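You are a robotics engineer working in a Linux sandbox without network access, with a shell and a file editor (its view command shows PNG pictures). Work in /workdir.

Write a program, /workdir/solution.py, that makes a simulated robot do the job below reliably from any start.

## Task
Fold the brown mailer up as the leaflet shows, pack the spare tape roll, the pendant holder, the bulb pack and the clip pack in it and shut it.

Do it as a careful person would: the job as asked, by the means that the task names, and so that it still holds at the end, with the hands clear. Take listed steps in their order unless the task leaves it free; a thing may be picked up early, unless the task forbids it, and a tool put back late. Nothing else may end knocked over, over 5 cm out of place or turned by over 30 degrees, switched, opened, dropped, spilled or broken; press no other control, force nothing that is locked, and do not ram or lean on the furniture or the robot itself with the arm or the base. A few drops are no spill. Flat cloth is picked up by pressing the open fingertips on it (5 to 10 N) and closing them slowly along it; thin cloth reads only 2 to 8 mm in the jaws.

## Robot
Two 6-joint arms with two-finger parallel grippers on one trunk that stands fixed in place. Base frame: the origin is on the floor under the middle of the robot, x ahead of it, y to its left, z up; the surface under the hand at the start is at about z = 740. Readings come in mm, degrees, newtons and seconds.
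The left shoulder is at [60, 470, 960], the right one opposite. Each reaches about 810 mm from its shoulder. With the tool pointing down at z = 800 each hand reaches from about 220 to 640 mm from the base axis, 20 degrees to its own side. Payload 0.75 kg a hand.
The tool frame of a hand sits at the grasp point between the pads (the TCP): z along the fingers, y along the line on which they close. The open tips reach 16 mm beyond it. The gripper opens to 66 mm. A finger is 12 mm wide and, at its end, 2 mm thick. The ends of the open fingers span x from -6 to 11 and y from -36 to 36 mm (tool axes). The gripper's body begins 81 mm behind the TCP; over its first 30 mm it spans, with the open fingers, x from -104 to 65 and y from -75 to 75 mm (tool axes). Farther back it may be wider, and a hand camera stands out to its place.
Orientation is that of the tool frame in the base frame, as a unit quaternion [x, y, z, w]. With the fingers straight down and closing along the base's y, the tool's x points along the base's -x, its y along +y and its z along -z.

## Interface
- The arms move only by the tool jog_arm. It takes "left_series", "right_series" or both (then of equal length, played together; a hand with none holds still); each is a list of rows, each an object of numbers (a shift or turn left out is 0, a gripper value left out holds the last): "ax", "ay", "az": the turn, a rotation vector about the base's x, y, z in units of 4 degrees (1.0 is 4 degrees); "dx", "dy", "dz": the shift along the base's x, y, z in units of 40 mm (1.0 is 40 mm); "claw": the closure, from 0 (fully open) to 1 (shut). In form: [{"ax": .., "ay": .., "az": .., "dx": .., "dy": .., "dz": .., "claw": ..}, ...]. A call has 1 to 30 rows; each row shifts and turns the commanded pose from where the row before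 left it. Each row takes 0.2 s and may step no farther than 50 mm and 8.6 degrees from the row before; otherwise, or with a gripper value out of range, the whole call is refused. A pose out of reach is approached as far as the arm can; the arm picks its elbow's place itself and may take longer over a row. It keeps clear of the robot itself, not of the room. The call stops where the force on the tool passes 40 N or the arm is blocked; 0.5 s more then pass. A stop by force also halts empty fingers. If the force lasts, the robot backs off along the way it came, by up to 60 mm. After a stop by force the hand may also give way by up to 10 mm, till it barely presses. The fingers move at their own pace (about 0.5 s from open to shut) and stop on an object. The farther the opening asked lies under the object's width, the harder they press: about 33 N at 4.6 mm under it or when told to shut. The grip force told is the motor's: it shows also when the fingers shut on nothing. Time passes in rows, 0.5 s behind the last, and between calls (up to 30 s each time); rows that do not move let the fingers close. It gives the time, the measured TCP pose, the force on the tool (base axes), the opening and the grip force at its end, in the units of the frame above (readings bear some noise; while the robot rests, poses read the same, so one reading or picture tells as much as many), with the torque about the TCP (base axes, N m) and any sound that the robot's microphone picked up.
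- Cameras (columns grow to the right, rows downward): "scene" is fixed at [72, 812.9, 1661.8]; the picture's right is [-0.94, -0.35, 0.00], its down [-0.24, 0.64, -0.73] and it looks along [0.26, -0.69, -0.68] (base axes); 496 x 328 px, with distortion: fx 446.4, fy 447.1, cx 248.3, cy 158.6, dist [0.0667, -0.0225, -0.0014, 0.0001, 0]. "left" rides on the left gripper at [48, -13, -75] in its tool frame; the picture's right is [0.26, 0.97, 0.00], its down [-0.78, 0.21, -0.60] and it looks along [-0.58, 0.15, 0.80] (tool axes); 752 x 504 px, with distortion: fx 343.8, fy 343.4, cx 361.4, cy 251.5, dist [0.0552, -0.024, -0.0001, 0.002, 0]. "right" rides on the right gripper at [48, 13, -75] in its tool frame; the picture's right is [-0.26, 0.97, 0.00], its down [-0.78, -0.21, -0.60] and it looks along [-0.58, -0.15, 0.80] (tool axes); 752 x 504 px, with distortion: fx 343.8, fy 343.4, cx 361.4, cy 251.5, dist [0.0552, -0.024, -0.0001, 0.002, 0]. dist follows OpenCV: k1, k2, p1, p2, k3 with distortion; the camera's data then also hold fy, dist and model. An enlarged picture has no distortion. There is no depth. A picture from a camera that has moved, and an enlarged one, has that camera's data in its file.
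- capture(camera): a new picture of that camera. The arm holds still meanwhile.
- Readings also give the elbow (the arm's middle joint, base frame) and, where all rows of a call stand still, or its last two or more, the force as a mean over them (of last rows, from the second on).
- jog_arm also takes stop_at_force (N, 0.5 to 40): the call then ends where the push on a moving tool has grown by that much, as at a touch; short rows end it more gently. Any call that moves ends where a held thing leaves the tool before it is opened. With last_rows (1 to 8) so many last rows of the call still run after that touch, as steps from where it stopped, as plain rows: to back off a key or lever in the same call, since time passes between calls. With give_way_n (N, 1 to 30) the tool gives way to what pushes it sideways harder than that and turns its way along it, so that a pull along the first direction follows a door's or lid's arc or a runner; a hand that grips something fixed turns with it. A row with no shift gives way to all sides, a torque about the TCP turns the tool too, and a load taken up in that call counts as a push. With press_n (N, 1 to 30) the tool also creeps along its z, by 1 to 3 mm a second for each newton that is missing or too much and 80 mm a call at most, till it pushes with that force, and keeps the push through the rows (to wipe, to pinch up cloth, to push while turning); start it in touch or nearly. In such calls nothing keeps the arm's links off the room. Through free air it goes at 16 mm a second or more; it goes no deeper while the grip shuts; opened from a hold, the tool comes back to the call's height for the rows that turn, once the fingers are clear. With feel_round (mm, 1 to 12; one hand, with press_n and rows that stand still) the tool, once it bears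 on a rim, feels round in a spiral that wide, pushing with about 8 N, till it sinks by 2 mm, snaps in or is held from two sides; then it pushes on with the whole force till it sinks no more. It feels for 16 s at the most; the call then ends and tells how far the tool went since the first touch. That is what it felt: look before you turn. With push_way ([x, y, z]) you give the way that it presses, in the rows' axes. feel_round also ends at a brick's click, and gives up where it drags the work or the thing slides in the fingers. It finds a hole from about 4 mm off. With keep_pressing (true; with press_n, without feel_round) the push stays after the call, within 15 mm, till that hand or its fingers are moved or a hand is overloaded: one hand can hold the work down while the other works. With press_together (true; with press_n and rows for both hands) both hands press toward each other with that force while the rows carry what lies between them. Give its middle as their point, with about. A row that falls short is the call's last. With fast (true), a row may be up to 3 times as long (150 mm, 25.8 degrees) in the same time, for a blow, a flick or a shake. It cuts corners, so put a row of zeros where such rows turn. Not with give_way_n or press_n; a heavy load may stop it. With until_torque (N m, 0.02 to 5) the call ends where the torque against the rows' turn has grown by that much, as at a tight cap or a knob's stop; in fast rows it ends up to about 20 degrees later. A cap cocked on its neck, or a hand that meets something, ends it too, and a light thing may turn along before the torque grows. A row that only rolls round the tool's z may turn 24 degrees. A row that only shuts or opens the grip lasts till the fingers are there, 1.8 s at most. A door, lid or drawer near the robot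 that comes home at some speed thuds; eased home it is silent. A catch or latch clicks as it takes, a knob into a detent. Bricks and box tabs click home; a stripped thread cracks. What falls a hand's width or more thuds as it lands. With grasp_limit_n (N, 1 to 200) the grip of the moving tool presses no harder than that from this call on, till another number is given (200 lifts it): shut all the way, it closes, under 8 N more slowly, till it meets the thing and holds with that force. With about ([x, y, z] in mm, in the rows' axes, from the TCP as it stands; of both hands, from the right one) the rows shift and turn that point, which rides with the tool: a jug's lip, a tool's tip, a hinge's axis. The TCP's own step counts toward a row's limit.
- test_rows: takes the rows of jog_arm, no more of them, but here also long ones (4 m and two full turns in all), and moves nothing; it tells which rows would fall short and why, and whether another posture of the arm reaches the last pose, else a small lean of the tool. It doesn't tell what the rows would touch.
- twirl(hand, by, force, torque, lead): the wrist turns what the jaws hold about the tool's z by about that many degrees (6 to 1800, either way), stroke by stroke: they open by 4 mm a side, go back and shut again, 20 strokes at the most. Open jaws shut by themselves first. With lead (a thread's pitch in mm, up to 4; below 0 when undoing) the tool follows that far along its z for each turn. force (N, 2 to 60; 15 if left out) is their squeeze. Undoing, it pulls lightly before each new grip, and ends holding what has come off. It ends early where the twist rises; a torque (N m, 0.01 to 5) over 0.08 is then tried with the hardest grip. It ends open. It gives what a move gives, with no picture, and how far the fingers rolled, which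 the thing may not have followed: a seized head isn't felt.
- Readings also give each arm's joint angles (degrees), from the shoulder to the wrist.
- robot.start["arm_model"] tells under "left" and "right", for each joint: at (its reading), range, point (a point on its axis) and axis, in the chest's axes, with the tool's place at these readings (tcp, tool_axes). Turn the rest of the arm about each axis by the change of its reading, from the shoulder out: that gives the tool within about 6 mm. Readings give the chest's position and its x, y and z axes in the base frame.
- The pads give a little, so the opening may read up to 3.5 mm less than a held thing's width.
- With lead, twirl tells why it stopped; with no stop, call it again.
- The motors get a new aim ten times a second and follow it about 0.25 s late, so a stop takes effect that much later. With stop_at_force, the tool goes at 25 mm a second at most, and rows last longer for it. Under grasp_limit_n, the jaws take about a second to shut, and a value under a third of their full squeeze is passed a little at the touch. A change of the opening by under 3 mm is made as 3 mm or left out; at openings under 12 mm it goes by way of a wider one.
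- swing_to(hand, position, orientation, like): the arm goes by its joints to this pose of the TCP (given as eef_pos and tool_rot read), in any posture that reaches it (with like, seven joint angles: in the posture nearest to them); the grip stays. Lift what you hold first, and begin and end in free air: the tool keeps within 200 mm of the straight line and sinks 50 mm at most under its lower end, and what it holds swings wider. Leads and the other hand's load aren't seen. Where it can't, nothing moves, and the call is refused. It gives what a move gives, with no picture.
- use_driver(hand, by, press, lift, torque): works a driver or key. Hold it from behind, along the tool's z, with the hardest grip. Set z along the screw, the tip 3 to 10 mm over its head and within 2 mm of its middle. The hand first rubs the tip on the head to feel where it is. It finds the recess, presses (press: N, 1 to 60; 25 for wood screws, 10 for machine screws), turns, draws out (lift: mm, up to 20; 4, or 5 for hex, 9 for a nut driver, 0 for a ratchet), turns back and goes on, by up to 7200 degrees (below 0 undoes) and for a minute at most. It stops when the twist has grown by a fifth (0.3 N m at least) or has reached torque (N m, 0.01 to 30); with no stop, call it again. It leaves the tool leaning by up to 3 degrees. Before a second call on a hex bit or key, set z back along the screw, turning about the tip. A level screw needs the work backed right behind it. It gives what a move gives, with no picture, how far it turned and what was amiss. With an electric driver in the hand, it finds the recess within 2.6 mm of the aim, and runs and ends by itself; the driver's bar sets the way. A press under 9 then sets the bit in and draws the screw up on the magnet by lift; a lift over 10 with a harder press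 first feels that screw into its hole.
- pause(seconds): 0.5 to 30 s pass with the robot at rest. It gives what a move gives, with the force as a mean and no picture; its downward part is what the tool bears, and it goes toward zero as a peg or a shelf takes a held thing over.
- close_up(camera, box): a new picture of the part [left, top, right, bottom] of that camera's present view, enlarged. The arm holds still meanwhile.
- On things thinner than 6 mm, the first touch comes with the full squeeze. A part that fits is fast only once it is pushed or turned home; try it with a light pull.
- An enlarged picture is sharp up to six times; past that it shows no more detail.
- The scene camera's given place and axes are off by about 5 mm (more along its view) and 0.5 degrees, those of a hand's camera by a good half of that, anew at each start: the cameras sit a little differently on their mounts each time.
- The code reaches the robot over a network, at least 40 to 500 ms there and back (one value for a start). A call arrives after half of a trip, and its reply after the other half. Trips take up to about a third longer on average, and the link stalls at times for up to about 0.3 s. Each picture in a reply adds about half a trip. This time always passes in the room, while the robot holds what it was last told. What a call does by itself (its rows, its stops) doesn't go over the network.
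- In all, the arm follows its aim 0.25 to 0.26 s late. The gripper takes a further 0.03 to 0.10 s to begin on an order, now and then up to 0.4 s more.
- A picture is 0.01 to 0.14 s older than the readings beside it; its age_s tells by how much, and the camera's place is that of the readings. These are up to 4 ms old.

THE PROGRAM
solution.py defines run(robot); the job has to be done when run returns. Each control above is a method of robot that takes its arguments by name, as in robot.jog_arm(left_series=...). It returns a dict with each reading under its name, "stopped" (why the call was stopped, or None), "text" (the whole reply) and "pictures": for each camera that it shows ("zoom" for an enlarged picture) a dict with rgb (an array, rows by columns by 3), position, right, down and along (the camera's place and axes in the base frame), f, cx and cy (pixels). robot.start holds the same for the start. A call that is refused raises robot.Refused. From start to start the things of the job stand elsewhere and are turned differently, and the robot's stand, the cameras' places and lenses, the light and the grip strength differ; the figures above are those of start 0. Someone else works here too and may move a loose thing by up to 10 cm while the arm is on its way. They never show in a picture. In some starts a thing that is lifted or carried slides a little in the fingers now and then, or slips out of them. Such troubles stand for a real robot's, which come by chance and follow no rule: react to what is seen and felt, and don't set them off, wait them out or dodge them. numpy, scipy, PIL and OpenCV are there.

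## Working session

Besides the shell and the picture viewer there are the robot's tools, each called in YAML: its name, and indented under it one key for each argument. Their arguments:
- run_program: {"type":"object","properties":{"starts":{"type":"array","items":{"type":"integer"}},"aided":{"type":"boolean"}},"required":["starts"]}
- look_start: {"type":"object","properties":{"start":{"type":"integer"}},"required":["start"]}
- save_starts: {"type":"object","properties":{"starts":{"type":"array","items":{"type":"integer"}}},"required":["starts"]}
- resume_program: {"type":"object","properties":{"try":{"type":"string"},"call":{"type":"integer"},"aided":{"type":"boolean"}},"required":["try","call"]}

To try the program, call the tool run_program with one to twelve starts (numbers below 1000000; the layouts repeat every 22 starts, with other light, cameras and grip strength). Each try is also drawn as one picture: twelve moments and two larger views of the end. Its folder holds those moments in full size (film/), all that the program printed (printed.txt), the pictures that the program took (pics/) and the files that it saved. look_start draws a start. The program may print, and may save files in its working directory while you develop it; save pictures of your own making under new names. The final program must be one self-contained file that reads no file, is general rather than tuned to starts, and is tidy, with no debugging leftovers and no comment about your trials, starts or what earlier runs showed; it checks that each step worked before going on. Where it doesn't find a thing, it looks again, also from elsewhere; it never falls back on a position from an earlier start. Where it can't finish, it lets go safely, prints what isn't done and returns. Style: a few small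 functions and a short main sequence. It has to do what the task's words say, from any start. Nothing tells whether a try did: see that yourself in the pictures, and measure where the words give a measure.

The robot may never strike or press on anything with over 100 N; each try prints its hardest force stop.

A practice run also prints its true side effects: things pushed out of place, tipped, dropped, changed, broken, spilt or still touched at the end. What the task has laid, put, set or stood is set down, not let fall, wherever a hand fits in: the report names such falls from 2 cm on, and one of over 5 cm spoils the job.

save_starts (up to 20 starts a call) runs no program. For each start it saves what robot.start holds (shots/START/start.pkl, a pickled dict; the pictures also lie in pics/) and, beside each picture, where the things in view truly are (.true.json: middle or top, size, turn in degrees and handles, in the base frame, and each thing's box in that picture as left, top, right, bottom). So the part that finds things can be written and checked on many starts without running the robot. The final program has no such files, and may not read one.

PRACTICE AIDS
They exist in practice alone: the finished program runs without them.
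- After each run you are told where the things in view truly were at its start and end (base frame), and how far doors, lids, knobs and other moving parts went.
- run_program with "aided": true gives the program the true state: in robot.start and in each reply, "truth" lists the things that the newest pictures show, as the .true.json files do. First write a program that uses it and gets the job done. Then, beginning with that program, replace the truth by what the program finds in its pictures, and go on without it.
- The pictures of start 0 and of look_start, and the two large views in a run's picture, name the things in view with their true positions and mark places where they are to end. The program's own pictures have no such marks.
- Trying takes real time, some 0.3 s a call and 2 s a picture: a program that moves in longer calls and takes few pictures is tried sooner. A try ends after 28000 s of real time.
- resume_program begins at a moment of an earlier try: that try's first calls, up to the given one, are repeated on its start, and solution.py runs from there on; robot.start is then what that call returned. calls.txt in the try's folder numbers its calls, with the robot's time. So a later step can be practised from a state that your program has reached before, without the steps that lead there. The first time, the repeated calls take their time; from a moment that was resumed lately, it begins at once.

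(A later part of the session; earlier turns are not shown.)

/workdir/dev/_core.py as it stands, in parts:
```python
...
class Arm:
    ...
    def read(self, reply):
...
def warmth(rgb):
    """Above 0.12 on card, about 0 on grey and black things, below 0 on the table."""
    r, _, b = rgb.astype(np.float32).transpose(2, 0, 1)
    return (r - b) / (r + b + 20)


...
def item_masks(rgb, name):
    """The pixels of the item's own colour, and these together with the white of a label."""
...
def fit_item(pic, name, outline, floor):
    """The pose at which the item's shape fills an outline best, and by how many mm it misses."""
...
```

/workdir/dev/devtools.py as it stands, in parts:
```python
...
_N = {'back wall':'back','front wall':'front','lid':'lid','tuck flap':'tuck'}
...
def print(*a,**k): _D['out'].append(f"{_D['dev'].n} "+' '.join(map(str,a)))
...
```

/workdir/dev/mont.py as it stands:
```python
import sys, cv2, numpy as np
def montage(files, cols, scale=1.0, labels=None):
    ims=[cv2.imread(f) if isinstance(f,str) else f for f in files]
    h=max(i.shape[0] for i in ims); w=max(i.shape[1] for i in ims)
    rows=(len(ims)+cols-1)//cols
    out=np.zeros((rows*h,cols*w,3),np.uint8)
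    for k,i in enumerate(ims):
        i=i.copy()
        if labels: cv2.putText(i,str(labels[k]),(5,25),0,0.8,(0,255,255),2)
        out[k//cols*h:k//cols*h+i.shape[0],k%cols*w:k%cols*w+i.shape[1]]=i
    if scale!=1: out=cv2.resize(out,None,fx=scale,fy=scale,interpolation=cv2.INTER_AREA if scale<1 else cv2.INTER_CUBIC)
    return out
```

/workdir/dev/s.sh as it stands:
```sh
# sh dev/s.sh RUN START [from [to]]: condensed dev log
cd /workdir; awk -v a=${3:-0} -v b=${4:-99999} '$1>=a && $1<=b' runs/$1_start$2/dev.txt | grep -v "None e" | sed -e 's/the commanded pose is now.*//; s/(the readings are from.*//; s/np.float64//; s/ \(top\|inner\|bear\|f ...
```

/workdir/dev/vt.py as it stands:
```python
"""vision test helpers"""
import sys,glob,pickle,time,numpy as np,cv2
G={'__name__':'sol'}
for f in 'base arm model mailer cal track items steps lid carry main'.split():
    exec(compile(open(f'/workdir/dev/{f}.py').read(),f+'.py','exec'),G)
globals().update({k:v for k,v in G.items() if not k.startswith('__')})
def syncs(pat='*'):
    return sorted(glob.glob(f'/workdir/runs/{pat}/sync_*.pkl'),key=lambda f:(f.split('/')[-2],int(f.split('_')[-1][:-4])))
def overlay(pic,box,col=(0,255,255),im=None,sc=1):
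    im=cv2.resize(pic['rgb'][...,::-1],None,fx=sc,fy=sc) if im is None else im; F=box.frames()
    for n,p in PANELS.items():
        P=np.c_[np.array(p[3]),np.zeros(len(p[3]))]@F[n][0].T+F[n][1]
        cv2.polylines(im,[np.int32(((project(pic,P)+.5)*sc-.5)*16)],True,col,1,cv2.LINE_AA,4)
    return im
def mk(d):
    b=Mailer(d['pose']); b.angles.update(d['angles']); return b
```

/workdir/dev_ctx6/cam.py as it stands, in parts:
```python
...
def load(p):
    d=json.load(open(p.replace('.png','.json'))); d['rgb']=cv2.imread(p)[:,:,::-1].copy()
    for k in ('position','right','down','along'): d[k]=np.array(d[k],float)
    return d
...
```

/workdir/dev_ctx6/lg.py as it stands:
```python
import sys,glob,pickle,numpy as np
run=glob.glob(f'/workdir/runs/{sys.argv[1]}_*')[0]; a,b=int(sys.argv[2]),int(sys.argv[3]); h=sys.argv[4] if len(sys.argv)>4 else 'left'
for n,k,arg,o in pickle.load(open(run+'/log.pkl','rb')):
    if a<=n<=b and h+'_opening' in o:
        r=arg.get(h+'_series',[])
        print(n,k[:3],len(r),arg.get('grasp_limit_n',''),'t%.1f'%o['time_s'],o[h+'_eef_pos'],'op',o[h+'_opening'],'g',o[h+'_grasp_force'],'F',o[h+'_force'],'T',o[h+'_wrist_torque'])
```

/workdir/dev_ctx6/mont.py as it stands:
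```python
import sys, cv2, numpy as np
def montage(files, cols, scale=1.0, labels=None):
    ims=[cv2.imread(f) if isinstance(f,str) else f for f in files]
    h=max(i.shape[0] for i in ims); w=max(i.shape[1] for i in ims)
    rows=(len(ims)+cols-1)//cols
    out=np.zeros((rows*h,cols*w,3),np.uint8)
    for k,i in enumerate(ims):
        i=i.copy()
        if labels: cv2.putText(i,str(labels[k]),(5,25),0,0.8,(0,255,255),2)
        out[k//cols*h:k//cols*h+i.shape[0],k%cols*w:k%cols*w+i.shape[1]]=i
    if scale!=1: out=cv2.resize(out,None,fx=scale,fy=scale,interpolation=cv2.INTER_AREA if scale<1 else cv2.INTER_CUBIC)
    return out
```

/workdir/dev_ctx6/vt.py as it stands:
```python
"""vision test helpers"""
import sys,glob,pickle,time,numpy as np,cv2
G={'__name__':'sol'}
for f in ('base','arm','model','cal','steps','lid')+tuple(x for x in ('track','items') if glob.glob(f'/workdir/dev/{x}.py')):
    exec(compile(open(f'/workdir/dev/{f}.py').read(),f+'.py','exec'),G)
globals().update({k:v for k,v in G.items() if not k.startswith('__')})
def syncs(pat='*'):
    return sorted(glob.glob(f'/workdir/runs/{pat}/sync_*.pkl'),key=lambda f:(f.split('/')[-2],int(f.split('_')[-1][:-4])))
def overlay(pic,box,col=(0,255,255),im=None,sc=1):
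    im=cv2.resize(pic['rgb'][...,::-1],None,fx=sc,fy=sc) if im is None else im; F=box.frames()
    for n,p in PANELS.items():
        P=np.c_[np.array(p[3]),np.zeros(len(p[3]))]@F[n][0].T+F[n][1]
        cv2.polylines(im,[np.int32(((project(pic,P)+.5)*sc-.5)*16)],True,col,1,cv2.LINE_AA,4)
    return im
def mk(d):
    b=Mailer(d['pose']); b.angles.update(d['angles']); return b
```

```bash
cd /workdir && for s in 2 5 8 9 10; do echo "== $s"; sh dev/s.sh 065 $s | grep -v " item " | grep -v "^[0-9]* cal " | grep -v " pack \| centre \|heard" | awk '$1>800{print substr($0,1,130)}'; done; for s in 3 4; do python3 dev/lg.py 065 $s 890 965 r lid tuck wingL wingR | grep "shut_lid\|retreat\|lambda\|park" | awk '$4!=3 || /10[0-9][0-9]x/ || 1' | cut -c1-130 | grep -v ":110[0-8] " ; done | head -60
```

```text
== 2
957 crease 2 903 [381 -4 3] e [ 1.8 -1.5 0.1] lid=2 tuck=58
980 crease 2 983 [383 -5 3] e [ 1.6 -1.7 0. ] lid=0 wingR=97
1003 crease 2 1024 [380 -4 5] e [ 1.2 -1.1 -0.1] lid=1 wingL=99(97)
1018 shutting the lid: the lid is caught
1034 shut 2 815 [380 -5 4] e [ 1.5 -0.8 -0.1] lid=24 tuck=73
1065 shut 2 836 [380 -5 4] e [ 1.4 -1.2 -0.1] lid=93 tuck=84(88)
1065 The mailer is folded, packed and shut.
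== 5
860 crease 2 913 [380 -4 3] e [ 5. -3.3 -0.5] lid=3 tuck=57
887 crease 2 962 [381 -5 3] e [ 5.4 -3.2 -0.3] lid=0 wingR=98
913 crease 2 992 [383 -3 3] e [ 5.8 -2.7 -0.5] lid=0 wingL=97
928 shutting the lid: the lid is caught
944 shut 2 834 [382 -3 2] e [ 5.4 -3. -0.5] lid=23 tuck=73
977 shut 2 695 [381 -3 2] e [ 5.8 -2.7 -0.4] lid=82 tuck=90(97)
1010 shut 2 691 [381 -3 3] e [ 5.4 -3.2 -0.5] lid=82 tuck=90(96)
1040 shut 2 815 [380 -3 3] e [ 4.8 -3.1 -0.4] lid=93 tuck=83(88)
1040 The mailer is folded, packed and shut.
== 8
907 crease 2 907 [383 -1 1] e [ 2. -2.4 -0.4] lid=3 tuck=56(59)
931 crease 2 982 [383 -3 1] e [ 2.1 -2.5 -0.5] lid=-1 wingR=97
956 crease 2 1009 [383 -3 2] e [ 1.7 -2.3 -0.5] lid=-0 wingL=99
972 shutting the lid: the lid is caught
988 shut 2 833 [383 -3 2] e [ 1.8 -2.2 -0.4] lid=24 tuck=72
1005 shutting the lid: the lid is caught
1021 shut 2 880 [382 -3 2] e [ 1.7 -1.9 -0.4] lid=21 tuck=73
1036 shutting the lid: the lid is caught
1052 shut 2 792 [382 -3 2] e [ 1.9 -2. -0.3] lid=28 tuck=79
1085 shut 2 818 [381 -3 2] e [ 2. -2.4 -0.7] lid=92 tuck=84(89)
1085 The mailer is folded, packed and shut.
== 9
812 crease 2 936 [378 1 3] e [3. 0.7 0.1] lid=1 tuck=58
836 crease 2 984 [378 0 3] e [3. 0.1 0.1] lid=2 wingR=98
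862 crease 2 1028 [379 1 3] e [2.6 0.3 0. ] lid=1 wingL=100
878 shutting the lid: the lid is caught
894 shut 2 8 [ 752 -110 12] e [ 484. -628.2 -10.3] lid=64(21) tuck=90(74)
903 shut 2 50 [ 755 -113 -15] e [ 487.2 -631.3 -36.9] lid=67(21) tuck=82(74)
912 shut 2 77 [ 747 -108 -9] e [ 478.8 -626.3 -31.7] lid=58(21) tuck=84(74)
912 Not done: the mailer cannot be made out.
== 10
893 crease 2 861 [380 -4 3] e [0.3 2.6 0.4] lid=1 tuck=58(60)
919 crease 2 925 [382 -5 3] e [-0.3 2.3 0.2] lid=0 wingR=99(97)
944 crease 2 947 [383 -5 3] e [-0.1 3. 0.6] lid=0 wingL=98
962 shutting the lid: the lid is caught
978 shut 2 800 [383 -4 3] e [0.1 2.7 0.2] lid=25 tuck=73
1011 shut 2 698 [382 -4 3] e [0.2 2.7 0.4] lid=81 tuck=90(97)
1041 shut 2 685 [382 -6 4] e [0. 2.4 0.3] lid=81 tuck=90(97)
1073 shut 2 688 [382 -6 4] e [-0.1 2.5 0.5] lid=82 tuck=89(96)
1073 Not done: shutting the lid.
896 park:770 swi 0 [330,-430,260] lag [10,-260,10] op 65.6 F [6,1,1] M[386,-10]2t0 wingL=96 wingR=96 
904 shut_lid:1114 jog 1 [328,-432,261] lag [-2,-2,1] op 19.8 F [2,-1,-3] M[385,-10]2t1 lid=-0 tuck=59 wingL=96 
905 shut_lid:1116 swi 0 [445,45,228] lag [115,475,-32] op 19.8 F [-8,-7,0] M[385,-10]2t0 lid=-0 tuck=59 wingL=96 
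906 shut_lid:1117 jog 4 [447,46,187] lag [1,1,1] op 19.8 F [6,5,0] M[385,-10]2t0 lid=-0 tuck=59 wingL=96 
907 shut_lid:1118 jog 3 [445,45,184] lag [-1,0,-2] op 19.8 F [3,2,-1] M[385,-10]2t0 lid=-0 tuck=59 wingL=96 
908 shut_lid:1118 jog 3 [445,46,184] lag [0,1,-1] op 19.8 F [6,5,1] M[385,-10]2t0 lid=-0 tuck=59 wingL=96 
909 shut_lid:1119 jog 12 [356,41,135] lag [2,0,3] op 20.0 F [-1,-1,4] M[385,-10]2t0 lid=47 tuck=62 wingL=96 
910 shut_lid:1123 jog 3 [353,41,120] lag [3,-1,1] op 55.7 F [2,3,4] M[385,-10]2t0 lid=48 tuck=69 wingL=96 
911 shut_lid:1123 jog 6 [379,30,103] lag [25,-12,4] op 36.6 F [2,9,0] M[385,-10]2t0 lid=41 tuck=140 wingL=96 
912 retreat:1248 swi 0 [380,29,103] lag [0,0,0] op 38.7 F [0,-3,-1] M[385,-10]2t0 lid=37 tuck=136 wingL=96 
913 retreat:1248 jog 1 [380,29,104] lag [1,0,2] op 52.8 F [-2,-4,-1] M[385,-10]2t0 lid=32 tuck=74 wingL=96 
914 retreat:1248 jog 7 [347,3,180] lag [0,0,-4] op 52.6 F [-1,-1,-2] M[385,-10]2t0 lid=24 tuck=74 wingL=96 
915 park:770 swi 0 [330,-429,261] lag [-16,-432,77] op 52.6 F [7,1,2] M[385,-10]2t0 lid=24 tuck=74 wingL=96 
927 park:770 swi 0 [331,-430,261] lag [11,-260,11] op 65.8 F [6,1,0] M[384,-5]1t0 wingL=96 wingR=96 
934 shut_lid:1114 jog 1 [328,-431,261] lag [-2,-1,1] op 20.0 F [3,0,-1] M[383,-5]1t1 lid=24 tuck=74 wingL=96 
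935 shut_lid:1116 swi 0 [389,48,215] lag [59,478,-45] op 20.0 F [-6,-7,-1] M[383,-5]1t0 lid=24 tuck=74 wingL=96 
936 shut_lid:1117 jog 4 [391,49,175] lag [2,1,3] op 20.0 F [1,1,0] M[383,-5]1t0 lid=24 tuck=74 wingL=96 
937 shut_lid:1118 jog 3 [391,49,175] lag [2,2,3] op 20.0 F [-1,-1,0] M[383,-5]1t0 lid=24 tuck=74 wingL=96 
938 shut_lid:1118 jog 3 [389,48,169] lag [0,0,-3] op 20.0 F [-3,-4,-3] M[383,-5]1t0 lid=24 tuck=74 wingL=96 
939 shut_lid:1118 jog 3 [389,49,173] lag [0,1,1] op 20.0 F [0,1,0] M[383,-5]1t0 lid=24 tuck=74 wingL=96 
940 shut_lid:1118 jog 3 [390,49,173] lag [1,1,1] op 20.0 F [5,4,1] M[383,-5]1t0 lid=24 tuck=74 wingL=96 
941 shut_lid:1119 jog 12 [353,48,130] lag [2,1,2] op 20.2 F [0,2,5] M[383,-5]1t0 lid=48 tuck=81 wingL=96 
942 shut_lid:1123 jog 3 [353,44,114] lag [5,-2,2] op 51.5 F [6,8,1] M[383,-5]1t0 lid=46 tuck=90 wingL=96 
943 shut_lid:1123 jog 5 [370,39,99] lag [19,-8,2] op 38.7 F [-1,3,4] M[383,-5]1t0 lid=46 tuck=135 wingL=96 
944 shut_lid:1123 jog 5 [365,38,84] lag [22,-8,9] op 39.8 F [-1,-1,7] M[383,-5]1t0 lid=56 tuck=135 wingL=96 
945 retreat:1248 swi 0 [365,38,84] lag [0,0,0] op 39.7 F [-1,-2,2] M[383,-5]1t0 lid=57 tuck=135 wingL=96 
946 retreat:1248 jog 1 [366,39,85] lag [0,0,1] op 54.1 F [0,0,0] M[383,-5]1t0 lid=49 tuck=101 wingL=96 
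947 retreat:1248 jog 7 [319,13,151] lag [-1,0,-4] op 53.6 F [0,0,-2] M[382,-5]0t0 lid=29 tuck=78 wingL=96 
948 park:770 swi 0 [330,-430,261] lag [10,-443,105] op 53.6 F [6,1,2] M[383,-5]1t0 lid=23 tuck=78 wingL=96 
960 park:770 swi 0 [330,-430,260] lag [10,-260,10] op 65.6 F [6,2,1] M[381,1]0t0 wingL=96 wingR=96 
892 park:770 swi 0 [330,-430,260] lag [0,-327,157] op 29.7 F [6,2,2] M[385,-9]3t0 lid=0 tuck=60 wingL=96 
900 park:770 swi 0 [330,-429,261] lag [10,-259,11] op 65.7 F [6,0,1] M[385,-9]3t0 wingL=96 wingR=96 
909 shut_lid:1114 jog 1 [328,-432,261] lag [-2,-2,1] op 20.4 F [5,1,0] M[386,-8]3t0 lid=0 tuck=60 wingL=96 
910 shut_lid:1116 swi 0 [445,45,229] lag [115,475,-31] op 20.4 F [-9,-8,-2] M[386,-8]3t0 lid=0 tuck=60 wingL=96 
911 shut_lid:1117 jog 4 [445,46,189] lag [0,1,4] op 20.4 F [1,1,0] M[386,-8]3t0 lid=0 tuck=60 wingL=96 
912 shut_lid:1118 jog 3 [443,45,188] lag [-1,0,3] op 20.4 F [-7,-6,-2] M[386,-8]3t0 lid=0 tuck=60 wingL=96 
913 shut_lid:1118 jog 3 [445,46,188] lag [0,1,3] op 20.4 F [1,0,0] M[386,-8]3t0 lid=0 tuck=60 wingL=96 
914 shut_lid:1118 jog 3 [446,45,187] lag [1,0,2] op 20.4 F [4,4,0] M[385,-8]3t0 lid=0 tuck=60 wingL=96 
915 shut_lid:1118 jog 3 [445,45,185] lag [0,0,-1] op 20.4 F [-2,-2,-2] M[385,-8]3t0 lid=0 tuck=60 wingL=96 
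916 shut_lid:1119 jog 12 [358,39,138] lag [5,0,7] op 20.7 F [-1,-1,6] M[385,-8]3t0 lid=46 tuck=61 wingL=96 
917 shut_lid:1123 jog 3 [355,39,123] lag [5,-1,4] op 55.6 F [1,2,5] M[385,-8]3t0 lid=49 tuck=69 wingL=96 
918 shut_lid:1123 jog 6 [381,28,103] lag [26,-12,5] op 38.4 F [4,9,-1] M[385,-8]3t0 lid=39 tuck=138 wingL=96 
919 retreat:1248 swi 0 [381,27,103] lag [0,0,0] op 38.2 F [0,-2,-1] M[385,-8]3t0 lid=38 tuck=138 wingL=96 
920 retreat:1248 jog 1 [381,28,104] lag [1,0,1] op 52.4 F [1,3,-1] M[385,-8]3t0 lid=32 tuck=75 wingL=96 
921 retreat:1248 jog 7 [347,2,180] lag [0,1,-3] op 52.2 F [2,6,0] M[385,-8]3t0 lid=24 tuck=75 wingL=96 
922 park:770 swi 0 [331,-429,261] lag [-16,-430,78] op 52.2 F [6,1,1] M[385,-8]3t0 lid=24 tuck=75 wingL=96 
934 park:770 swi 0 [331,-430,261] lag [11,-260,11] op 65.9 F [6,1,1] M[335,500]4t76 lid=18 tuck=74 wingL=114 wingR=95 
943 park:770 swi 0 [330,-430,261] lag [10,-235,-14] op 65.9 F [6,2,1] M[336,500]4t76 lid=19 tuck=74 wingL=114 wingR=95 
952 park:770 swi 0 [330,-429,261] lag [10,-209,-39] op 65.9 F [6,2,1] M[336,500]4t76 lid=19 tuck=74 wingL=114 wingR=95 
956 retreat:1248 swi 0 [329,-432,261] lag [0,0,0] op 65.9 F [2,-1,1] M[338,498]3t75 lid=19 tuck=74 wingL=114 wingR=95 
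957 retreat:1248 jog 1 [329,-432,261] lag [0,0,0] op 65.9 F [2,0,0] M[339,498]3t75 lid=19 tuck=74 wingL=114 wingR=95 
958 park:770 swi 0 [331,-430,259] lag [2,2,-2] op 65.9 F [-4,-1,-2] M[339,498]3t75 lid=19 tuck=74 wingL=114 wingR=95 
```

```bash
cd /workdir && sed -n '/def shut_lid/,/^$^$/p' dev_ctx6/lid.py | head -50; ls runs/063_start13 | head; cut -c1-220 runs/063_start13/printed.txt | tail -22
```

```text
def shut_lid(rig, box, arm, v=50):
    """Draws the lid down by its tuck flap, bends the flap in between both fingers and pushes the lid home."""
    first, rest = box.angles['lid'], box.angles['tuck']
    ahead = rot(Z, box.pose[2]) @ X
    hand = lambda tilt, lean=22: rot(np.cross(Z, ahead), -tilt) @ box.hand(arm, 0, 0, 0, -90, lean)[1]

    def pose(lid, tuck, reach=33, opening=None, gap=3.5):
        box.angles.update(lid=lid, tuck=tuck)  # dev
        frames = box.frames(lid=lid, tuck=tuck)
        front, rear = box.on('tuck', 224.2 + reach, v, -gap, lid=lid, tuck=tuck), box.on('lid', 196, v, -3.5, lid=lid)
        span = rear - front
        tilt = max(np.degrees(np.arctan2(span[2], span @ ahead)), 0)
        opening = opening or np.linalg.norm(span)
        force = frames['tuck'][0][:, 2] * (2.65 * max(tuck - rest, 0) / reach + lid / 100) + frames['lid'][0][:, 2] * tilt / 30
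        return *finger(front, hand(tilt, np.interp(lid, [5, 45], [42, 22])), opening, -ahead), force, opening

    rig.grip([arm], 20, 200)
    p, R, *_ = pose(first, rest, 8, 20, 14)
    rig.swing(arm, p + 40 * Z, R)
    rig.move({arm: [(p, R)]})
    rig.settle(arm)
    rig.move({arm: [pose(lid, rest + 2, 10, 20) for lid in np.linspace(first, 49, 6)]}, speed=50, relax=False)
    rep(rig, box, arm)
    rig.move({arm: [pose(50, rest + 8)]}, speed=30, relax=False)
    rep(rig, box, arm)
    rig.move({arm: [pose(52, 85), pose(54, 100), pose(56, 116)]}, speed=30, relax=False)
    rep(rig, box, arm, 1)
    rig.move({arm: [pose(63, 116), pose(71, 111)]}, speed=30, relax=False)
    rep(rig, box, arm, 1)
    box.angles.update(lid=90, tuck=90)
    on_lid = lambda lid, tilt, opening, force: (*finger(box.on('lid', 196, v, -3.5, lid=lid), hand(tilt), opening, ahead), -force * Z, opening)
    rig.move({arm: [on_lid(72, 20, 50, 2), on_lid(74, 0, 56, 2), on_lid(82, 0, 56, 3), on_lid(92, 0, 56, 6)]}, speed=30, relax=False)
    rep(rig, box, arm, 1)
    lift(rig, arm, to=130)
calls.txt
film
film.png
log.pkl
pics
printed.txt
solution.py
sync_830.pkl
798 l 0.0 [1,93,61] F[5,-1,29] M[384, 1, 745] y0 t2 back=90 innerL=91 innerR=86 outerL=90 topL=89 topR=94 tuck=59 wingL=103 wingR=100
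807 r 20.1 [-15,33,135] [-35,33,135] F[0,2,4] M[383, 2, 742] y0 t0 back=91 innerL=91 innerR=86 lid=47 outerL=89 topL=89 topR=94 tuck=59 wingL=103 wingR=99
809 r 55.5 [1,32,120] [-55,33,120] F[1,1,4] M[383, 2, 742] y0 t0 back=91 innerL=91 innerR=86 lid=49 outerL=90 topL=89 topR=94 tuck=72 wingL=103 wingR=99
812 r 39.1 [10,25,115] [-24,26,95] F[-5,5,4] M[398, 5, 741] y9 t0 back=86 front=90 innerL=89 lid=56 outerL=90 topL=90 topR=94 tuck=116 wingL=103 wingR=99
815 r 39.0 [-1,24,93] [-30,25,67] F[-6,2,4] M[398, 5, 741] y9 t0 back=86 front=90 innerL=89 lid=73 outerL=90 topL=90 topR=94 tuck=116 wingL=103 wingR=99
818 r 56.2 [-25,31,59] [-81,30,59] F[-1,-2,12] M[398, 5, 741] y9 t0 back=91 fearL=90 front=89 innerL=89 lid=92 outerL=90 topL=90 tuck=88 wingL=103 wingR=99
830 sync [398.    5.2   8.7] 0 back=91 fearL=90 fearR=90 front=89 innerL=89 innerR=86 lid=91 outerL=90 outerR=90 topL=90 topR=94 tuck=88 wingL=103 wingR=99
fearL=90 fearR=90 innerL=89 innerR=86 outerL=90 outerR=90 topL=90 topR=94 wingL=103 wingR=99
```

```bash
cd /workdir && python3 dev/lg.py 065 3 965 1030 r lid tuck wingL wingR | grep "shut_lid:112\|shut_lid:1119\|lift" | cut -c1-130;  python3 dev/lg.py 065 2 1035 1065 r lid tuck wingL wingR | grep "shut_lid:112\|shut_lid:1119\|lift" | cut -c1-130; python3 dev/lg.py 065 4 917 930 l lid tuck wingL | cut -c1-150
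```

```text
976 shut_lid:1119 jog 12 [353,51,129] lag [2,-2,0] op 19.8 F [-3,-2,2] M[381,0]0t0 lid=49 tuck=83 wingL=96 
977 shut_lid:1123 jog 3 [355,49,111] lag [6,-4,-1] op 50.2 F [5,7,1] M[381,0]0t0 lid=48 tuck=95 wingL=96 
978 shut_lid:1123 jog 5 [368,46,101] lag [16,-7,2] op 38.6 F [2,9,-1] M[381,0]0t0 lid=47 tuck=133 wingL=96 
979 shut_lid:1123 jog 5 [362,46,85] lag [19,-7,8] op 39.2 F [-1,0,6] M[381,0]0t0 lid=59 tuck=133 wingL=96 
980 shut_lid:1123 jog 7 [335,52,89] lag [7,-1,3] op 54.6 F [-2,-6,2] M[381,0]0t0 lid=70 tuck=103 wingL=96 
981 shut_lid:1123 jog 2 [330,52,75] lag [5,-1,0] op 54.6 F [2,3,5] M[381,0]0t0 lid=80 tuck=98 wingL=96 
982 shut_lid:1123 jog 3 [326,49,60] lag [2,-3,-1] op 56.8 F [1,1,14] M[381,0]0t0 lid=92 tuck=88 wingL=96 
983 lift:765 jog 6 [325,54,126] lag [1,1,-4] op 57.1 F [3,5,0] M[381,0]0t0 lid=82 tuck=96 wingL=96 
1009 shut_lid:1119 jog 12 [354,50,126] lag [4,-3,2] op 20.2 F [-7,-8,1] M[381,0]0t0 lid=53 tuck=87 wingL=96 
1010 shut_lid:1123 jog 3 [352,50,104] lag [2,-3,-3] op 45.8 F [3,7,-1] M[381,0]0t0 lid=62 tuck=94 wingL=96 
1011 shut_lid:1123 jog 5 [356,50,97] lag [7,-3,0] op 38.7 F [-2,2,3] M[381,0]0t0 lid=62 tuck=124 wingL=96 
1012 shut_lid:1123 jog 5 [349,48,75] lag [8,-5,1] op 41.8 F [-1,2,3] M[381,0]0t0 lid=72 tuck=117 wingL=96 
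1013 shut_lid:1123 jog 7 [327,51,84] lag [1,-2,0] op 56.6 F [-5,-7,0] M[381,0]0t0 lid=75 tuck=100 wingL=96 
1014 shut_lid:1123 jog 2 [324,50,72] lag [0,-3,-1] op 56.6 F [2,2,4] M[381,0]0t0 lid=84 tuck=95 wingL=96 
1015 shut_lid:1123 jog 3 [323,48,60] lag [0,-4,1] op 56.0 F [-1,-6,18] M[381,0]0t0 lid=92 tuck=88 wingL=96 
1016 lift:765 jog 6 [320,52,124] lag [-2,0,-6] op 56.6 F [-1,-3,-3] M[381,0]0t0 lid=87 tuck=92 wingL=96 
1048 shut_lid:1119 jog 12 [352,42,132] lag [4,-1,4] op 20.6 F [4,6,2] M[378,-4]4t0 lid=46 tuck=81 wingL=96 
1049 shut_lid:1123 jog 3 [350,40,112] lag [4,-3,1] op 48.4 F [5,8,0] M[378,-4]4t0 lid=46 tuck=92 wingL=96 
1050 shut_lid:1123 jog 5 [366,35,101] lag [17,-8,3] op 38.0 F [0,7,0] M[378,-4]4t0 lid=45 tuck=134 wingL=96 
1051 shut_lid:1123 jog 5 [358,34,79] lag [17,-9,4] op 40.3 F [-1,1,4] M[378,-4]4t0 lid=62 tuck=133 wingL=96 
1052 shut_lid:1123 jog 7 [332,39,85] lag [6,-3,1] op 56.3 F [-2,-6,2] M[378,-4]4t0 lid=71 tuck=103 wingL=96 
1053 shut_lid:1123 jog 2 [327,38,72] lag [3,-3,-1] op 56.3 F [3,2,4] M[378,-4]4t0 lid=82 tuck=96 wingL=96 
1054 shut_lid:1123 jog 3 [325,37,60] lag [3,-4,1] op 55.7 F [-4,-9,11] M[378,-4]4t0 lid=91 tuck=88 wingL=96 
1055 lift:765 jog 6 [321,42,129] lag [-1,1,-1] op 56.0 F [1,2,-2] M[378,-4]4t0 lid=91 tuck=88 wingL=96 
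923 retreat:1248 swi 0 [378,81,61] lag [0,0,0] op 0.0 F [-2,3,2] M[386,-8]4t0 lid=24 tuck=75 wingL=96 
924 retreat:1248 jog 1 [378,78,66] lag [0,-3,5] op 13.3 F [-2,1,4] M[386,-6]4t0 lid=23 tuck=75 wingL=98 
925 retreat:1248 jog 7 [374,130,132] lag [-1,1,-4] op 14.1 F [1,-1,-1] M[383,75]4t22 lid=22 tuck=75 wingL=96 
926 park:770 swi 0 [330,430,260] lag [-44,300,124] op 14.0 F [1,0,-5] M[335,471]4t75 lid=22 tuck=74 wingL=96 
927 watch:775 jog 1 [331,431,262] lag [1,1,2] op 65.7 F [1,0,-4] M[336,500]5t75 lid=18 tuck=74 wingL=114 
928 watch:776 swi 0 [320,170,248] lag [-10,-260,-12] op 65.9 F [-4,4,-3] M[400,158]-21t76 lid=18 tuck=74 wingL=114 
```

```bash
cd /workdir
cat > dev/ang.py <<'E'
"""ang.py RUN START a b names...: calls at which these true angles changed"""
import sys,pickle,numpy as np
exec(open('/workdir/dev/devtools.py').read().split("_D={")[0])
run=f'/workdir/runs/{sys.argv[1]}_start{sys.argv[2]}'; a,b=int(sys.argv[3]),int(sys.argv[4]); names=sys.argv[5:]; last={}
for n,k,arg,o in pickle.load(open(run+'/log.pkl','rb')):
    ang={_N[t['name'][13:]]:t['now'] for t in o.get('truth',[]) if 'now' in t}
    if a<=n<=b and any(x in ang and abs(ang[x]-last.get(x,-99))>1.5 for x in names):
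        last.update({x:ang[x] for x in names if x in ang}); w=[x for x in o['where'] if x.split(':')[0] not in('move','swing','command','grip','settle','carry')]
        print(n,w[-1] if w else '',*[f'{x}={ang[x]:.0f}' for x in names if x in ang],end=' | ')
print()
E
for s in 4 3 10; do python3 dev/ang.py 065 $s 585 1100 topL | cut -c1-1200; done; python3 dev/ang.py 065 4 650 1100 topR; python3 dev/ti2.py 065 2>&1 | tail -2; sh dev/s.sh 065 1 70 110; cat dev/ti2.py
```

```text
585 roll_side:983 topL=94 | 586 roll_side:985 topL=97 | 588 latch_side:993 topL=77 | 591 latch_side:995 topL=70 | 592 latch_side:996 topL=81 | 605 press:784 topL=95 | 665 leave_side:1033 topL=92 | 840 leave_side:1033 topL=90 | 908 press:784 topL=94 | 925 retreat:1248 topL=90 | 926 park:770 topL=80 | 
585 roll_side:985 topL=99 | 586 latch_side:993 topL=80 | 587 latch_side:993 topL=85 | 588 latch_side:994 topL=82 | 589 latch_side:995 topL=80 | 590 latch_side:996 topL=78 | 591 latch_side:997 topL=76 | 592 latch_side:998 topL=80 | 594 latch_side:994 topL=76 | 595 latch_side:995 topL=70 | 596 latch_side:996 topL=80 | 609 press:784 topL=94 | 647 roll_side:985 topL=93 | 664 leave_side:1033 topL=90 | 836 leave_side:1033 topL=88 | 
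585 stand_wall:942 topL=1 | 614 scoop_side:968 topL=8 | 615 scoop_side:969 topL=1 | 624 roll_side:981 topL=23 | 625 roll_side:983 topL=93 | 626 roll_side:985 topL=97 | 630 latch_side:993 topL=88 | 633 latch_side:995 topL=86 | 634 latch_side:996 topL=82 | 635 latch_side:997 topL=81 | 636 latch_side:998 topL=83 | 638 latch_side:994 topL=78 | 639 latch_side:995 topL=70 | 640 latch_side:996 topL=80 | 
650 latch_side:993 topR=79 | 651 latch_side:993 topR=81 | 652 latch_side:994 topR=78 | 653 latch_side:995 topR=76 | 654 latch_side:996 topR=74 | 655 latch_side:997 topR=71 | 656 latch_side:998 topR=74 | 658 latch_side:994 topR=69 | 659 latch_side:995 topR=74 | 660 latch_side:996 topR=81 | 675 press:784 topR=95 | 890 leave_side:1033 topR=93 | 
    h=max(i.shape[0] for i in ims); w=max(i.shape[1] for i in ims)
ValueError: max() iterable argument is empty
85 the clip pack is not where it was
101 item clip pack [ 495.6 -292.3 -98.6] e [-1.4 1.7 -1.6]
105 the clip pack is not where it was
import sys; sys.path.insert(0,'/workdir/dev')
from vt import *
from mont import montage
np.set_printoptions(precision=1,suppress=True)
ims=[];L=[]
for a in sys.argv[2:]:
    s,*ns=a.split(':')
    for n,name,pic,p,t in pickle.load(open(f'/workdir/runs/{sys.argv[1]}_start{s}/items.pkl','rb')):
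        if str(n) in ns and f'{s}:{n}' not in L:
            im=pic['rgb'][...,::-1].copy(); ims.append(im); L.append(f'{s}:{n}')
cv2.imwrite('/workdir/v/a.png',montage(ims,3,0.6,L))
```

```bash
cd /workdir && for s in 2 3 4 5 8 9 10; do echo "== $s"; grep "fold_side\|fold 1" runs/065_start$s/dev.txt | cut -c1-150 | head -2; python3 dev/lg.py 065 $s 500 800 l topL innerL outerL | grep "press_side" | cut -c1-140;  done; python3 dev/ti2.py 065 1:81:101:120:78:82:79:80; grep item runs/065_start1/dev.txt | cut -c1-100 | sed -n 1,14p
```

```text
== 2
677 fold 1 342 [398   1   6] e [ 1.9 -1.1 -0.1] back=85 outerL=31? topL=2 innerL=10
719 fold_side 2 826 [397   1   6] e [ 1.3 -1.   0. ] front=89 back=88 outerL=90 topL=98(89) innerL=82(90) topR=5(0) innerR=1(9)
703 press_side:1010 jog 1 [384,88,81] lag [-1,-1,1] op 0.0 F [-1,2,-1] M[398,1]5t0 topL=80 innerL=99 outerL=90 
710 press_side:1012 pau 0 [380,91,61] lag [-6,2,-1] op 0.0 F [8,-1,24] M[396,2]6t1 topL=90 innerL=90 outerL=90 
778 press_side:1012 pau 0 [328,430,256] lag [-2,0,-4] op 29.6 F [0,0,1] M[393,-1]4t0 topL=87 
== 3
578 fold 1 297 [386   4   1] e [-3.6  2.4  0.9] front=85(88) back=87 outerL=32? topL=2 innerL=9
619 fold_side 2 823 [386   1   2] e [-3.6  2.7  0.7] front=87 back=88 outerL=90 topL=95 innerL=86 innerR=3(11)
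603 press_side:1010 jog 1 [379,93,82] lag [-1,-1,2] op 0.0 F [0,1,-1] M[391,-2]1t0 topL=80 innerL=99 outerL=90 
610 press_side:1012 pau 0 [376,92,61] lag [-4,-1,-1] op 0.0 F [9,0,24] M[390,-2]1t0 topL=94 innerL=86 outerL=90 
673 press_side:1012 pau 0 [330,430,257] lag [0,0,-3] op 29.8 F [-1,0,1] M[390,-4]0t0 
== 4
580 fold 1 290 [394   7   6] e [-2.1 -0.5 -0.2] front=86(90) back=86 outerL=32? topL=1 innerL=10
615 fold_side 2 855 [392   6   7] e [-1.9 -0.5 -0. ] front=87 back=88 outerL=89 topL=93 innerL=90(85)
599 press_side:1010 jog 1 [381,94,80] lag [0,-1,0] op 0.0 F [0,0,-2] M[398,5]6t0 topL=80 innerL=99 outerL=90 
606 press_side:1012 pau 0 [378,97,62] lag [-2,2,0] op 0.0 F [9,-2,27] M[397,6]7t2 topL=95 innerL=85 outerL=90 
676 press_side:1012 pau 0 [332,431,260] lag [2,1,0] op 29.7 F [-2,1,0] M[395,5]6t0 
== 5
576 fold 1 347 [388   7  -1] e [ 5.8 -3.3 -0.3] front=86 outerL=31? topL=4(1) innerL=9(12)
623 fold_side 2 785 [389   5  -1] e [ 5.4 -2.5 -0.8] front=87 back=88 outerL=89 topL=84(80) innerL=97 innerR=-0(8)
607 press_side:1010 jog 1 [385,95,83] lag [-1,-2,3] op 0.0 F [-1,1,-1] M[386,7]-1t0 topL=80 innerL=99 outerL=90 
614 press_side:1012 pau 0 [382,98,62] lag [-4,2,0] op 0.0 F [10,-2,28] M[386,7]-1t1 topL=80 innerL=99 outerL=90 
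683 press_side:1012 pau 0 [333,431,261] lag [3,1,1] op 29.7 F [-2,0,-1] M[384,7]-1t0 topL=80 
== 8
650 fold 1 332 [380   3   0] e [ 2.5 -2.9 -0.4] back=85 outerL=30? topL=2 innerL=12
693 fold_side 2 782 [379   1   1] e [ 1.7 -1.8 -0.7] front=87 back=88 outerL=90 topL=88(84) innerL=94 innerR=5(10)
677 press_side:1010 jog 1 [376,92,81] lag [0,0,1] op 0.0 F [1,-1,1] M[380,2]0t0 topL=80 innerL=99 outerL=90 
684 press_side:1012 pau 0 [372,94,63] lag [-4,2,1] op 0.0 F [10,1,25] M[378,3]1t0 topL=84 innerL=96 outerL=90 
754 press_side:1012 pau 0 [328,430,256] lag [-2,0,-4] op 29.6 F [-1,0,1] M[379,1]1t0 
== 9
577 fold 1 334 [379   5   1] e [2.5 0.1 0.2] outerL=31? topL=2 innerL=11
610 fold_side 2 851 [379   6   3] e [2.6 0.4 0.1] front=88 back=89 outerL=89 topL=97 innerL=86 innerR=3(8)
595 press_side:1010 jog 1 [372,93,81] lag [0,-1,1] op 0.0 F [0,1,-1] M[379,4]2t0 topL=80 innerL=99 outerL=90 
601 press_side:1012 pau 0 [369,95,63] lag [-4,1,1] op 0.0 F [10,-4,28] M[377,5]3t0 topL=95 innerL=86 outerL=90 
662 press_side:1012 pau 0 [328,431,256] lag [-2,1,-4] op 29.5 F [-1,0,0] M[375,2]3t1 
== 10
620 fold 1 337 [390   6   2] e [-0.5  1.9  0.8] back=85 outerL=31? topL=-1 innerL=13
663 fold_side 2 794 [391   3   3] e [0.1 3.1 0.3] front=90 back=88 outerL=90 topL=83(80) innerL=98 innerR=1(8)
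647 press_side:1010 jog 1 [383,93,82] lag [0,-3,2] op 0.0 F [0,-1,-2] M[392,0]3t0 topL=80 innerL=99 outerL=90 
654 press_side:1012 pau 0 [377,99,59] lag [-6,4,-3] op 0.0 F [8,-3,27] M[392,0]3t2 topL=80 innerL=99 outerL=90 
721 press_side:1012 pau 0 [330,430,256] lag [0,0,-4] op 29.6 F [-1,0,2] M[389,-3]3t0 topL=80 
49 item bulb pack None e [334.0, -284.0, 755.0]
49 item clip pack None e [497.0, -294.0, 751.0]
49 item pendant holder [462.8 213.9  13.8] e [-6.2  3.9 -0. ]
49 item tape roll [267.6 322.7   0.8] e [-6.4  3.7 -0. ]
53 item bulb pack [ 330.3 -282.6   81.6] e [-3.7  1.4 -0.4]
53 item clip pack [ 496.1 -292.5   80.4] e [-0.9  1.5 -2.6]
57 item tape roll [268.3 322.2   1.5] e [-5.7  3.2 -0. ]
69 item pendant holder [464.1 213.6  -6.4] e [-4.9  3.6  0. ]
85 item clip pack None e [497.0, -294.0, 751.0]
97 item clip pack None e [497.0, -294.0, 751.0]
101 item clip pack [ 495.6 -292.3  -98.6] e [-1.4  1.7 -1.6]
105 item clip pack None e [497.0, -294.0, 751.0]
116 item clip pack None e [497.0, -294.0, 751.0]
120 item clip pack [ 496.  -292.1  -98.5] e [-1.   1.9 -1.5]
```

```bash
cd /workdir && python3 dev/ti2.py 065 1:85:97:101
```

```text
(no output)
```

View /workdir/v/a.png

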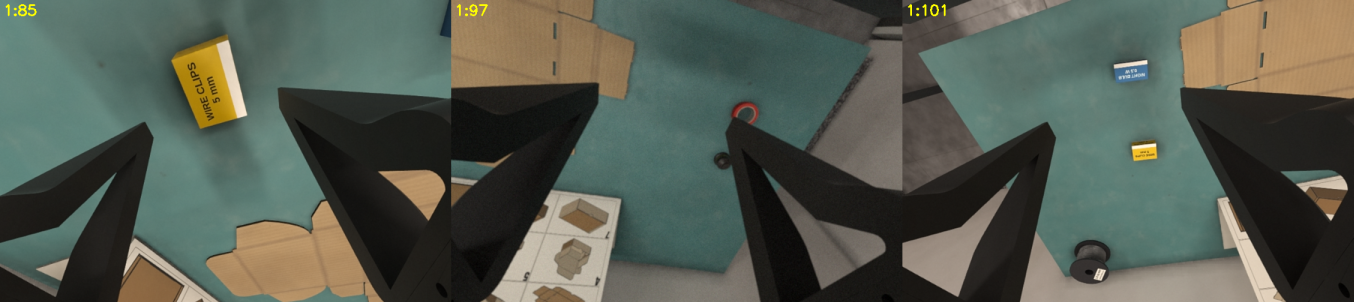

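```bash
cd /workdir && cat dev/vt.py | head -20; cat dev/ti3.py; python3 - <<'E'
import sys; sys.path.insert(0,'/workdir/dev')
from vt import *
for n,name,pic,p,t in pickle.load(open('/workdir/runs/065_start1/items.pkl','rb')):
    if n==85:
        own,mask=item_masks(pic['rgb'],name)
        r,g,b=pic['rgb'].astype(float).transpose(2,0,1); print('level',np.median(g[g>1.2*r]),'white',pic['rgb'][130,385],'yellow',pic['rgb'][170,365],'table',pic['rgb'][130,440],pic['rgb'][250,365])
        for o in cv2.findContours(mask,cv2.RETR_EXTERNAL,cv2.CHAIN_APPROX_NONE)[0]:
            x,y,w,h=cv2.boundingRect(o)
            if w>30 and own[y:y+h,x:x+w].mean()>.05:
                print(x,y,w,h,fit_item(pic,name,o[:,0].astype(float),0))
                around=np.abs(warmth(pic['rgb'][max(y-6,0):y+h+6,max(x-6,0):x+w+6])); print(np.median(np.r_[around[0],around[-1],around[:,0],around[:,-1]]))
E
```

```text
"""vision test helpers"""
import sys,glob,pickle,time,numpy as np,cv2
G={'__name__':'sol'}
for f in 'base arm model mailer cal track items steps lid carry main'.split():
    exec(compile(open(f'/workdir/dev/{f}.py').read(),f+'.py','exec'),G)
globals().update({k:v for k,v in G.items() if not k.startswith('__')})
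def syncs(pat='*'):
    return sorted(glob.glob(f'/workdir/runs/{pat}/sync_*.pkl'),key=lambda f:(f.split('/')[-2],int(f.split('_')[-1][:-4])))
def overlay(pic,box,col=(0,255,255),im=None,sc=1):
    im=cv2.resize(pic['rgb'][...,::-1],None,fx=sc,fy=sc) if im is None else im; F=box.frames()
    for n,p in PANELS.items():
        P=np.c_[np.array(p[3]),np.zeros(len(p[3]))]@F[n][0].T+F[n][1]
        cv2.polylines(im,[np.int32(((project(pic,P)+.5)*sc-.5)*16)],True,col,1,cv2.LINE_AA,4)
    return im
def mk(d):
    b=Mailer(d['pose']); b.angles.update(d['angles']); return b
"""re-run find_item on logged pictures; list misses of items that lie clear in the upper picture, and false finds"""
import sys; sys.path.insert(0,'/workdir/dev')
from vt import *
np.set_printoptions(precision=1,suppress=True); ok=0; bad=[]
for f in sorted(glob.glob(f'/workdir/runs/{sys.argv[1]}*/items.pkl')):
    for n,name,pic,p0,t in pickle.load(open(f,'rb')):
        p=find_item(pic,name); tag=f"{f.split('start')[1].split('/')[0]}:{n}{name[0]}"
        if p is not None and (not t or np.hypot(*(p[:2]-t['centre'][:2]))>11): bad.append(f'FALSE {tag} {p}')
        elif p is None and t and 'box' in t:
            l,tp,r,b=t['box']
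            if l>3 and tp>3 and r<748 and (b<135 or (l>255 and r<465 and b<330)): bad.append(f'miss {tag}')
        else: ok+=p is not None
print(ok,bad)
level 122.0 white [231 215 193] yellow [173 134  25] table [ 87 108  99] [78 99 92]
286 59 126 155 (array([ 496.9721589 , -290.81263455,   83.72536556]), np.float64(0.052496792840761))
0.059602648
```

```bash
cd /workdir && ls shots | wc -l && python3 - <<'E'
import sys; sys.path.insert(0,'/workdir/dev')
from vt import *
np.set_printoptions(precision=2,suppress=True,linewidth=200)
rows=[]
for f in sorted(glob.glob('/workdir/shots/*/start.pkl')):
    s=pickle.load(open(f,'rb'))
    for cam,p in s['pictures'].items():
        im=cv2.GaussianBlur(p['rgb'].astype(np.float32),(0,0),1); r,g,b=im.transpose(2,0,1)
        t=(g>1.15*r)&(g>35)&(b<1.25*g); c=(r>1.1*g)&(g>1.1*b)&(r>70)
        if t.sum()>2000 and c.sum()>2000:
            w=warmth(im); rows.append((cam!='scene',np.median(g[t]),np.median((r/g)[t]),np.median((b/g)[t]),np.median(w[t]),np.percentile(w[t],95),np.median((r/g)[c]),np.median((b/g)[c]),np.median(w[c])))
rows=np.array(rows)
for k in(0,1):
    R=rows[rows[:,0]==k][:,1:]; print(len(R),'g r/g b/g w w95 | card r/g b/g w'); print(np.percentile(R,[0,10,50,90,100],axis=0))
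E
```

```text
22
22 g r/g b/g w w95 | card r/g b/g w
[[ 98.48   0.67   0.93  -0.19  -0.15   1.13   0.71   0.17]
 [ 99.73   0.7    0.95  -0.15  -0.11   1.18   0.72   0.2 ]
 [107.41   0.72   0.97  -0.13  -0.1    1.21   0.74   0.22]
 [116.35   0.75   0.99  -0.1   -0.07   1.25   0.75   0.25]
 [120.18   0.76   1.02  -0.09  -0.07   1.26   0.77   0.26]]
44 g r/g b/g w w95 | card r/g b/g w
[[ 89.27   0.68   0.93  -0.18  -0.14   1.15   0.7    0.19]
 [ 97.67   0.68   0.94  -0.17  -0.13   1.16   0.71   0.2 ]
 [111.35   0.71   0.97  -0.13  -0.1    1.2    0.73   0.23]
 [120.41   0.74   0.99  -0.11  -0.08   1.24   0.75   0.25]
 [149.14   0.76   1.04  -0.09  -0.06   1.26   0.79   0.26]]
```

```bash
cd /workdir && for s in 2 8 10; do echo "== $s"; sh dev/s.sh 065 $s 40 680 | grep -v " item " | sed -e 's/e \[[^]]*\]//' | cut -c1-110; done; grep -h "None\|cannot\|not " runs/065_start[234589]*/dev.txt runs/065_start10/dev.txt | grep -v "item.*None" | sort | cut -c1-100 | head
```

```text
== 2
45 find_mailer 2 501 [387 -15 -30] 
77 the tape roll is not in the grip
139 fold_tray 2 500 [387 -14 -30] 
160 centre 2 436 [375 0 -15] 
182 centre 2 435 [366 4 -11] 
202 centre 2 433 [360 7 -7] 
224 centre 2 431 [354 9 -4] 
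246 centre 2 422 [350 9 -2] 
264 lift_flap 2 431 [354 7 -1]  innerL=5(10)
283 lift_flap 2 431 [358 9 -3]  innerL=5(10) innerR=5(11)
305 centre 2 417 [347 11 -1]  innerL=4(10) innerR=5(11)
324 lift_flap 2 423 [349 8 0]  bearL=7 innerR=6(11)
363 turn 1 295 [355 11 4]  back=70 bearL=-12 innerR=-2(4) bearR=-2
395 fold_wall 2 523 [347 13 6]  back=100 bearL=-46 innerR=-1(9) bearR=-44
417 centre 2 564 [383 0 0]  innerR=-1(9)
436 lift_flap 2 571 [383 2 1]  fearL=8 innerR=-0(9)
470 turn 1 333 [376 5 0]  front=73 fearL=-6 topR=1(-4) innerR=-1(5) fearR=-1
502 fold_wall 2 752 [383 5 -3]  front=96 fearL=-43 innerR=0(9) fearR=-41
555 fold_ears 2 747 [388 -2 -8]  front=81 back=83 bearL=78 fearL=88 innerR=0(9)
577 centre 2 815 [391 -2 -2]  innerR=1(9)
628 fold_ears 2 828 [398 4 5]  front=79 back=83 innerR=1(9) bearR=81 fearR=89
656 square_walls 2 798 [396 0 5]  front=90 back=92 innerR=1(9)
677 fold 1 342 [398 1 6]  back=85 outerL=31? topL=2 innerL=10
== 8
47 find_mailer 2 453 [359 -44 -34] 
123 fold_tray 2 457 [359 -44 -34] 
145 centre 2 442 [361 9 -10] 
167 centre 2 439 [356 10 -5] 
189 centre 2 435 [352 9 -3] 
211 centre 2 428 [351 10 -2] 
230 lift_flap 2 427 [354 10 0]  innerL=5(13)
249 lift_flap 2 435 [357 10 -2]  innerL=6(13) innerR=6(12)
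271 centre 2 421 [346 11 0]  innerL=6(13) innerR=7(12)
289 lift_flap 2 427 [347 11 1]  innerL=7(13) bearL=9 innerR=7(12)
325 turn 1 274 [359 16 7]  back=61 innerL=7(13) bearL=-16 innerR=-5(5) bearR=-1
357 fold_wall 2 565 [349 17 10]  back=101 innerL=8(13) bearL=-46 innerR=3(10) bearR=-46
379 centre 2 564 [377 4 2]  innerL=8(13) innerR=3(10)
398 lift_flap 2 548 [378 6 2]  innerL=8(13) fearL=9 innerR=3(10)
433 turn 1 277 [366 8 -1]  front=74 back=91 fearL=-7 topR=1(-4) innerR=-3(4) fearR=3(-1)
465 fold_wall 2 723 [373 8 -3]  front=96 fearL=-43 innerR=5(10) fearR=-42
518 fold_ears 2 737 [375 1 -7]  front=81 back=85 bearL=79 fearL=90 innerR=5(10)
571 fold_ears 2 863 [381 8 0]  front=79 back=83 innerL=8(13) innerR=5(10) bearR=81 fearR=90
599 square_walls 2 712 [381 8 -1]  front=83(90) back=92 innerL=7(13) innerR=5(10)
623 square_walls 2 724 [379 5 -1]  front=85(92) back=92 innerL=8(13) innerR=5(10)
650 fold 1 332 [380 3 0]  back=85 outerL=30? topL=2 innerL=12
670 !heard ['latch_side:996', 'move:273'] click, click
== 10
47 find_mailer 2 462 [369 -33 -25] 
118 fold_tray 2 469 [369 -33 -25] 
140 centre 2 420 [361 7 -8] 
162 centre 2 423 [353 9 -3] 
184 centre 2 415 [349 10 -2] 
203 lift_flap 2 421 [352 9 0]  innerL=5(11)
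222 lift_flap 2 433 [356 11 -2]  innerL=6(11) innerR=4(9)
243 centre 2 408 [345 11 0]  innerL=6(11) innerR=5(9)
261 lift_flap 2 421 [348 6 1]  innerL=6(11) bearL=6
299 turn 1 278 [354 11 5]  back=71 innerL=6(11) bearL=-12 innerR=-2(4) bearR=-2
331 fold_wall 2 515 [345 13 8]  back=101 bearL=-44 innerR=-1(8) bearR=-47
353 centre 2 546 [379 2 1]  innerL=6(11) innerR=-1(8)
372 lift_flap 2 542 [380 3 2]  fearL=9 innerR=-0(8)
406 turn 1 267 [374 6 0]  front=73 fearL=-6 innerR=-1(5) fearR=-2
438 fold_wall 2 751 [378 6 -1]  front=96 fearL=-43 innerR=0(8) fearR=-42
491 fold_ears 2 717 [382 0 -6]  front=81 back=84 bearL=80 fearL=90 innerR=0(8)
544 fold_ears 2 841 [392 9 2]  front=78 back=84 innerR=0(8) bearR=82 fearR=91
573 square_walls 2 672 [391 9 1]  front=82(88) back=92 innerR=1(8)
597 square_walls 2 763 [390 8 1]  front=92 back=92 innerR=1(8)
620 fold 1 337 [390 6 2]  back=85 outerL=31? topL=-1 innerL=13
640 !heard ['latch_side:996', 'move:273'] click, click
663 fold_side 2 794 [391 3 3]  front=90 back=88 outerL=90 innerL=98 innerR=1(8)
77 the tape roll is not in the grip
912 Not done: the mailer cannot be made out.
952 Not done: the mailer cannot be made out.
```

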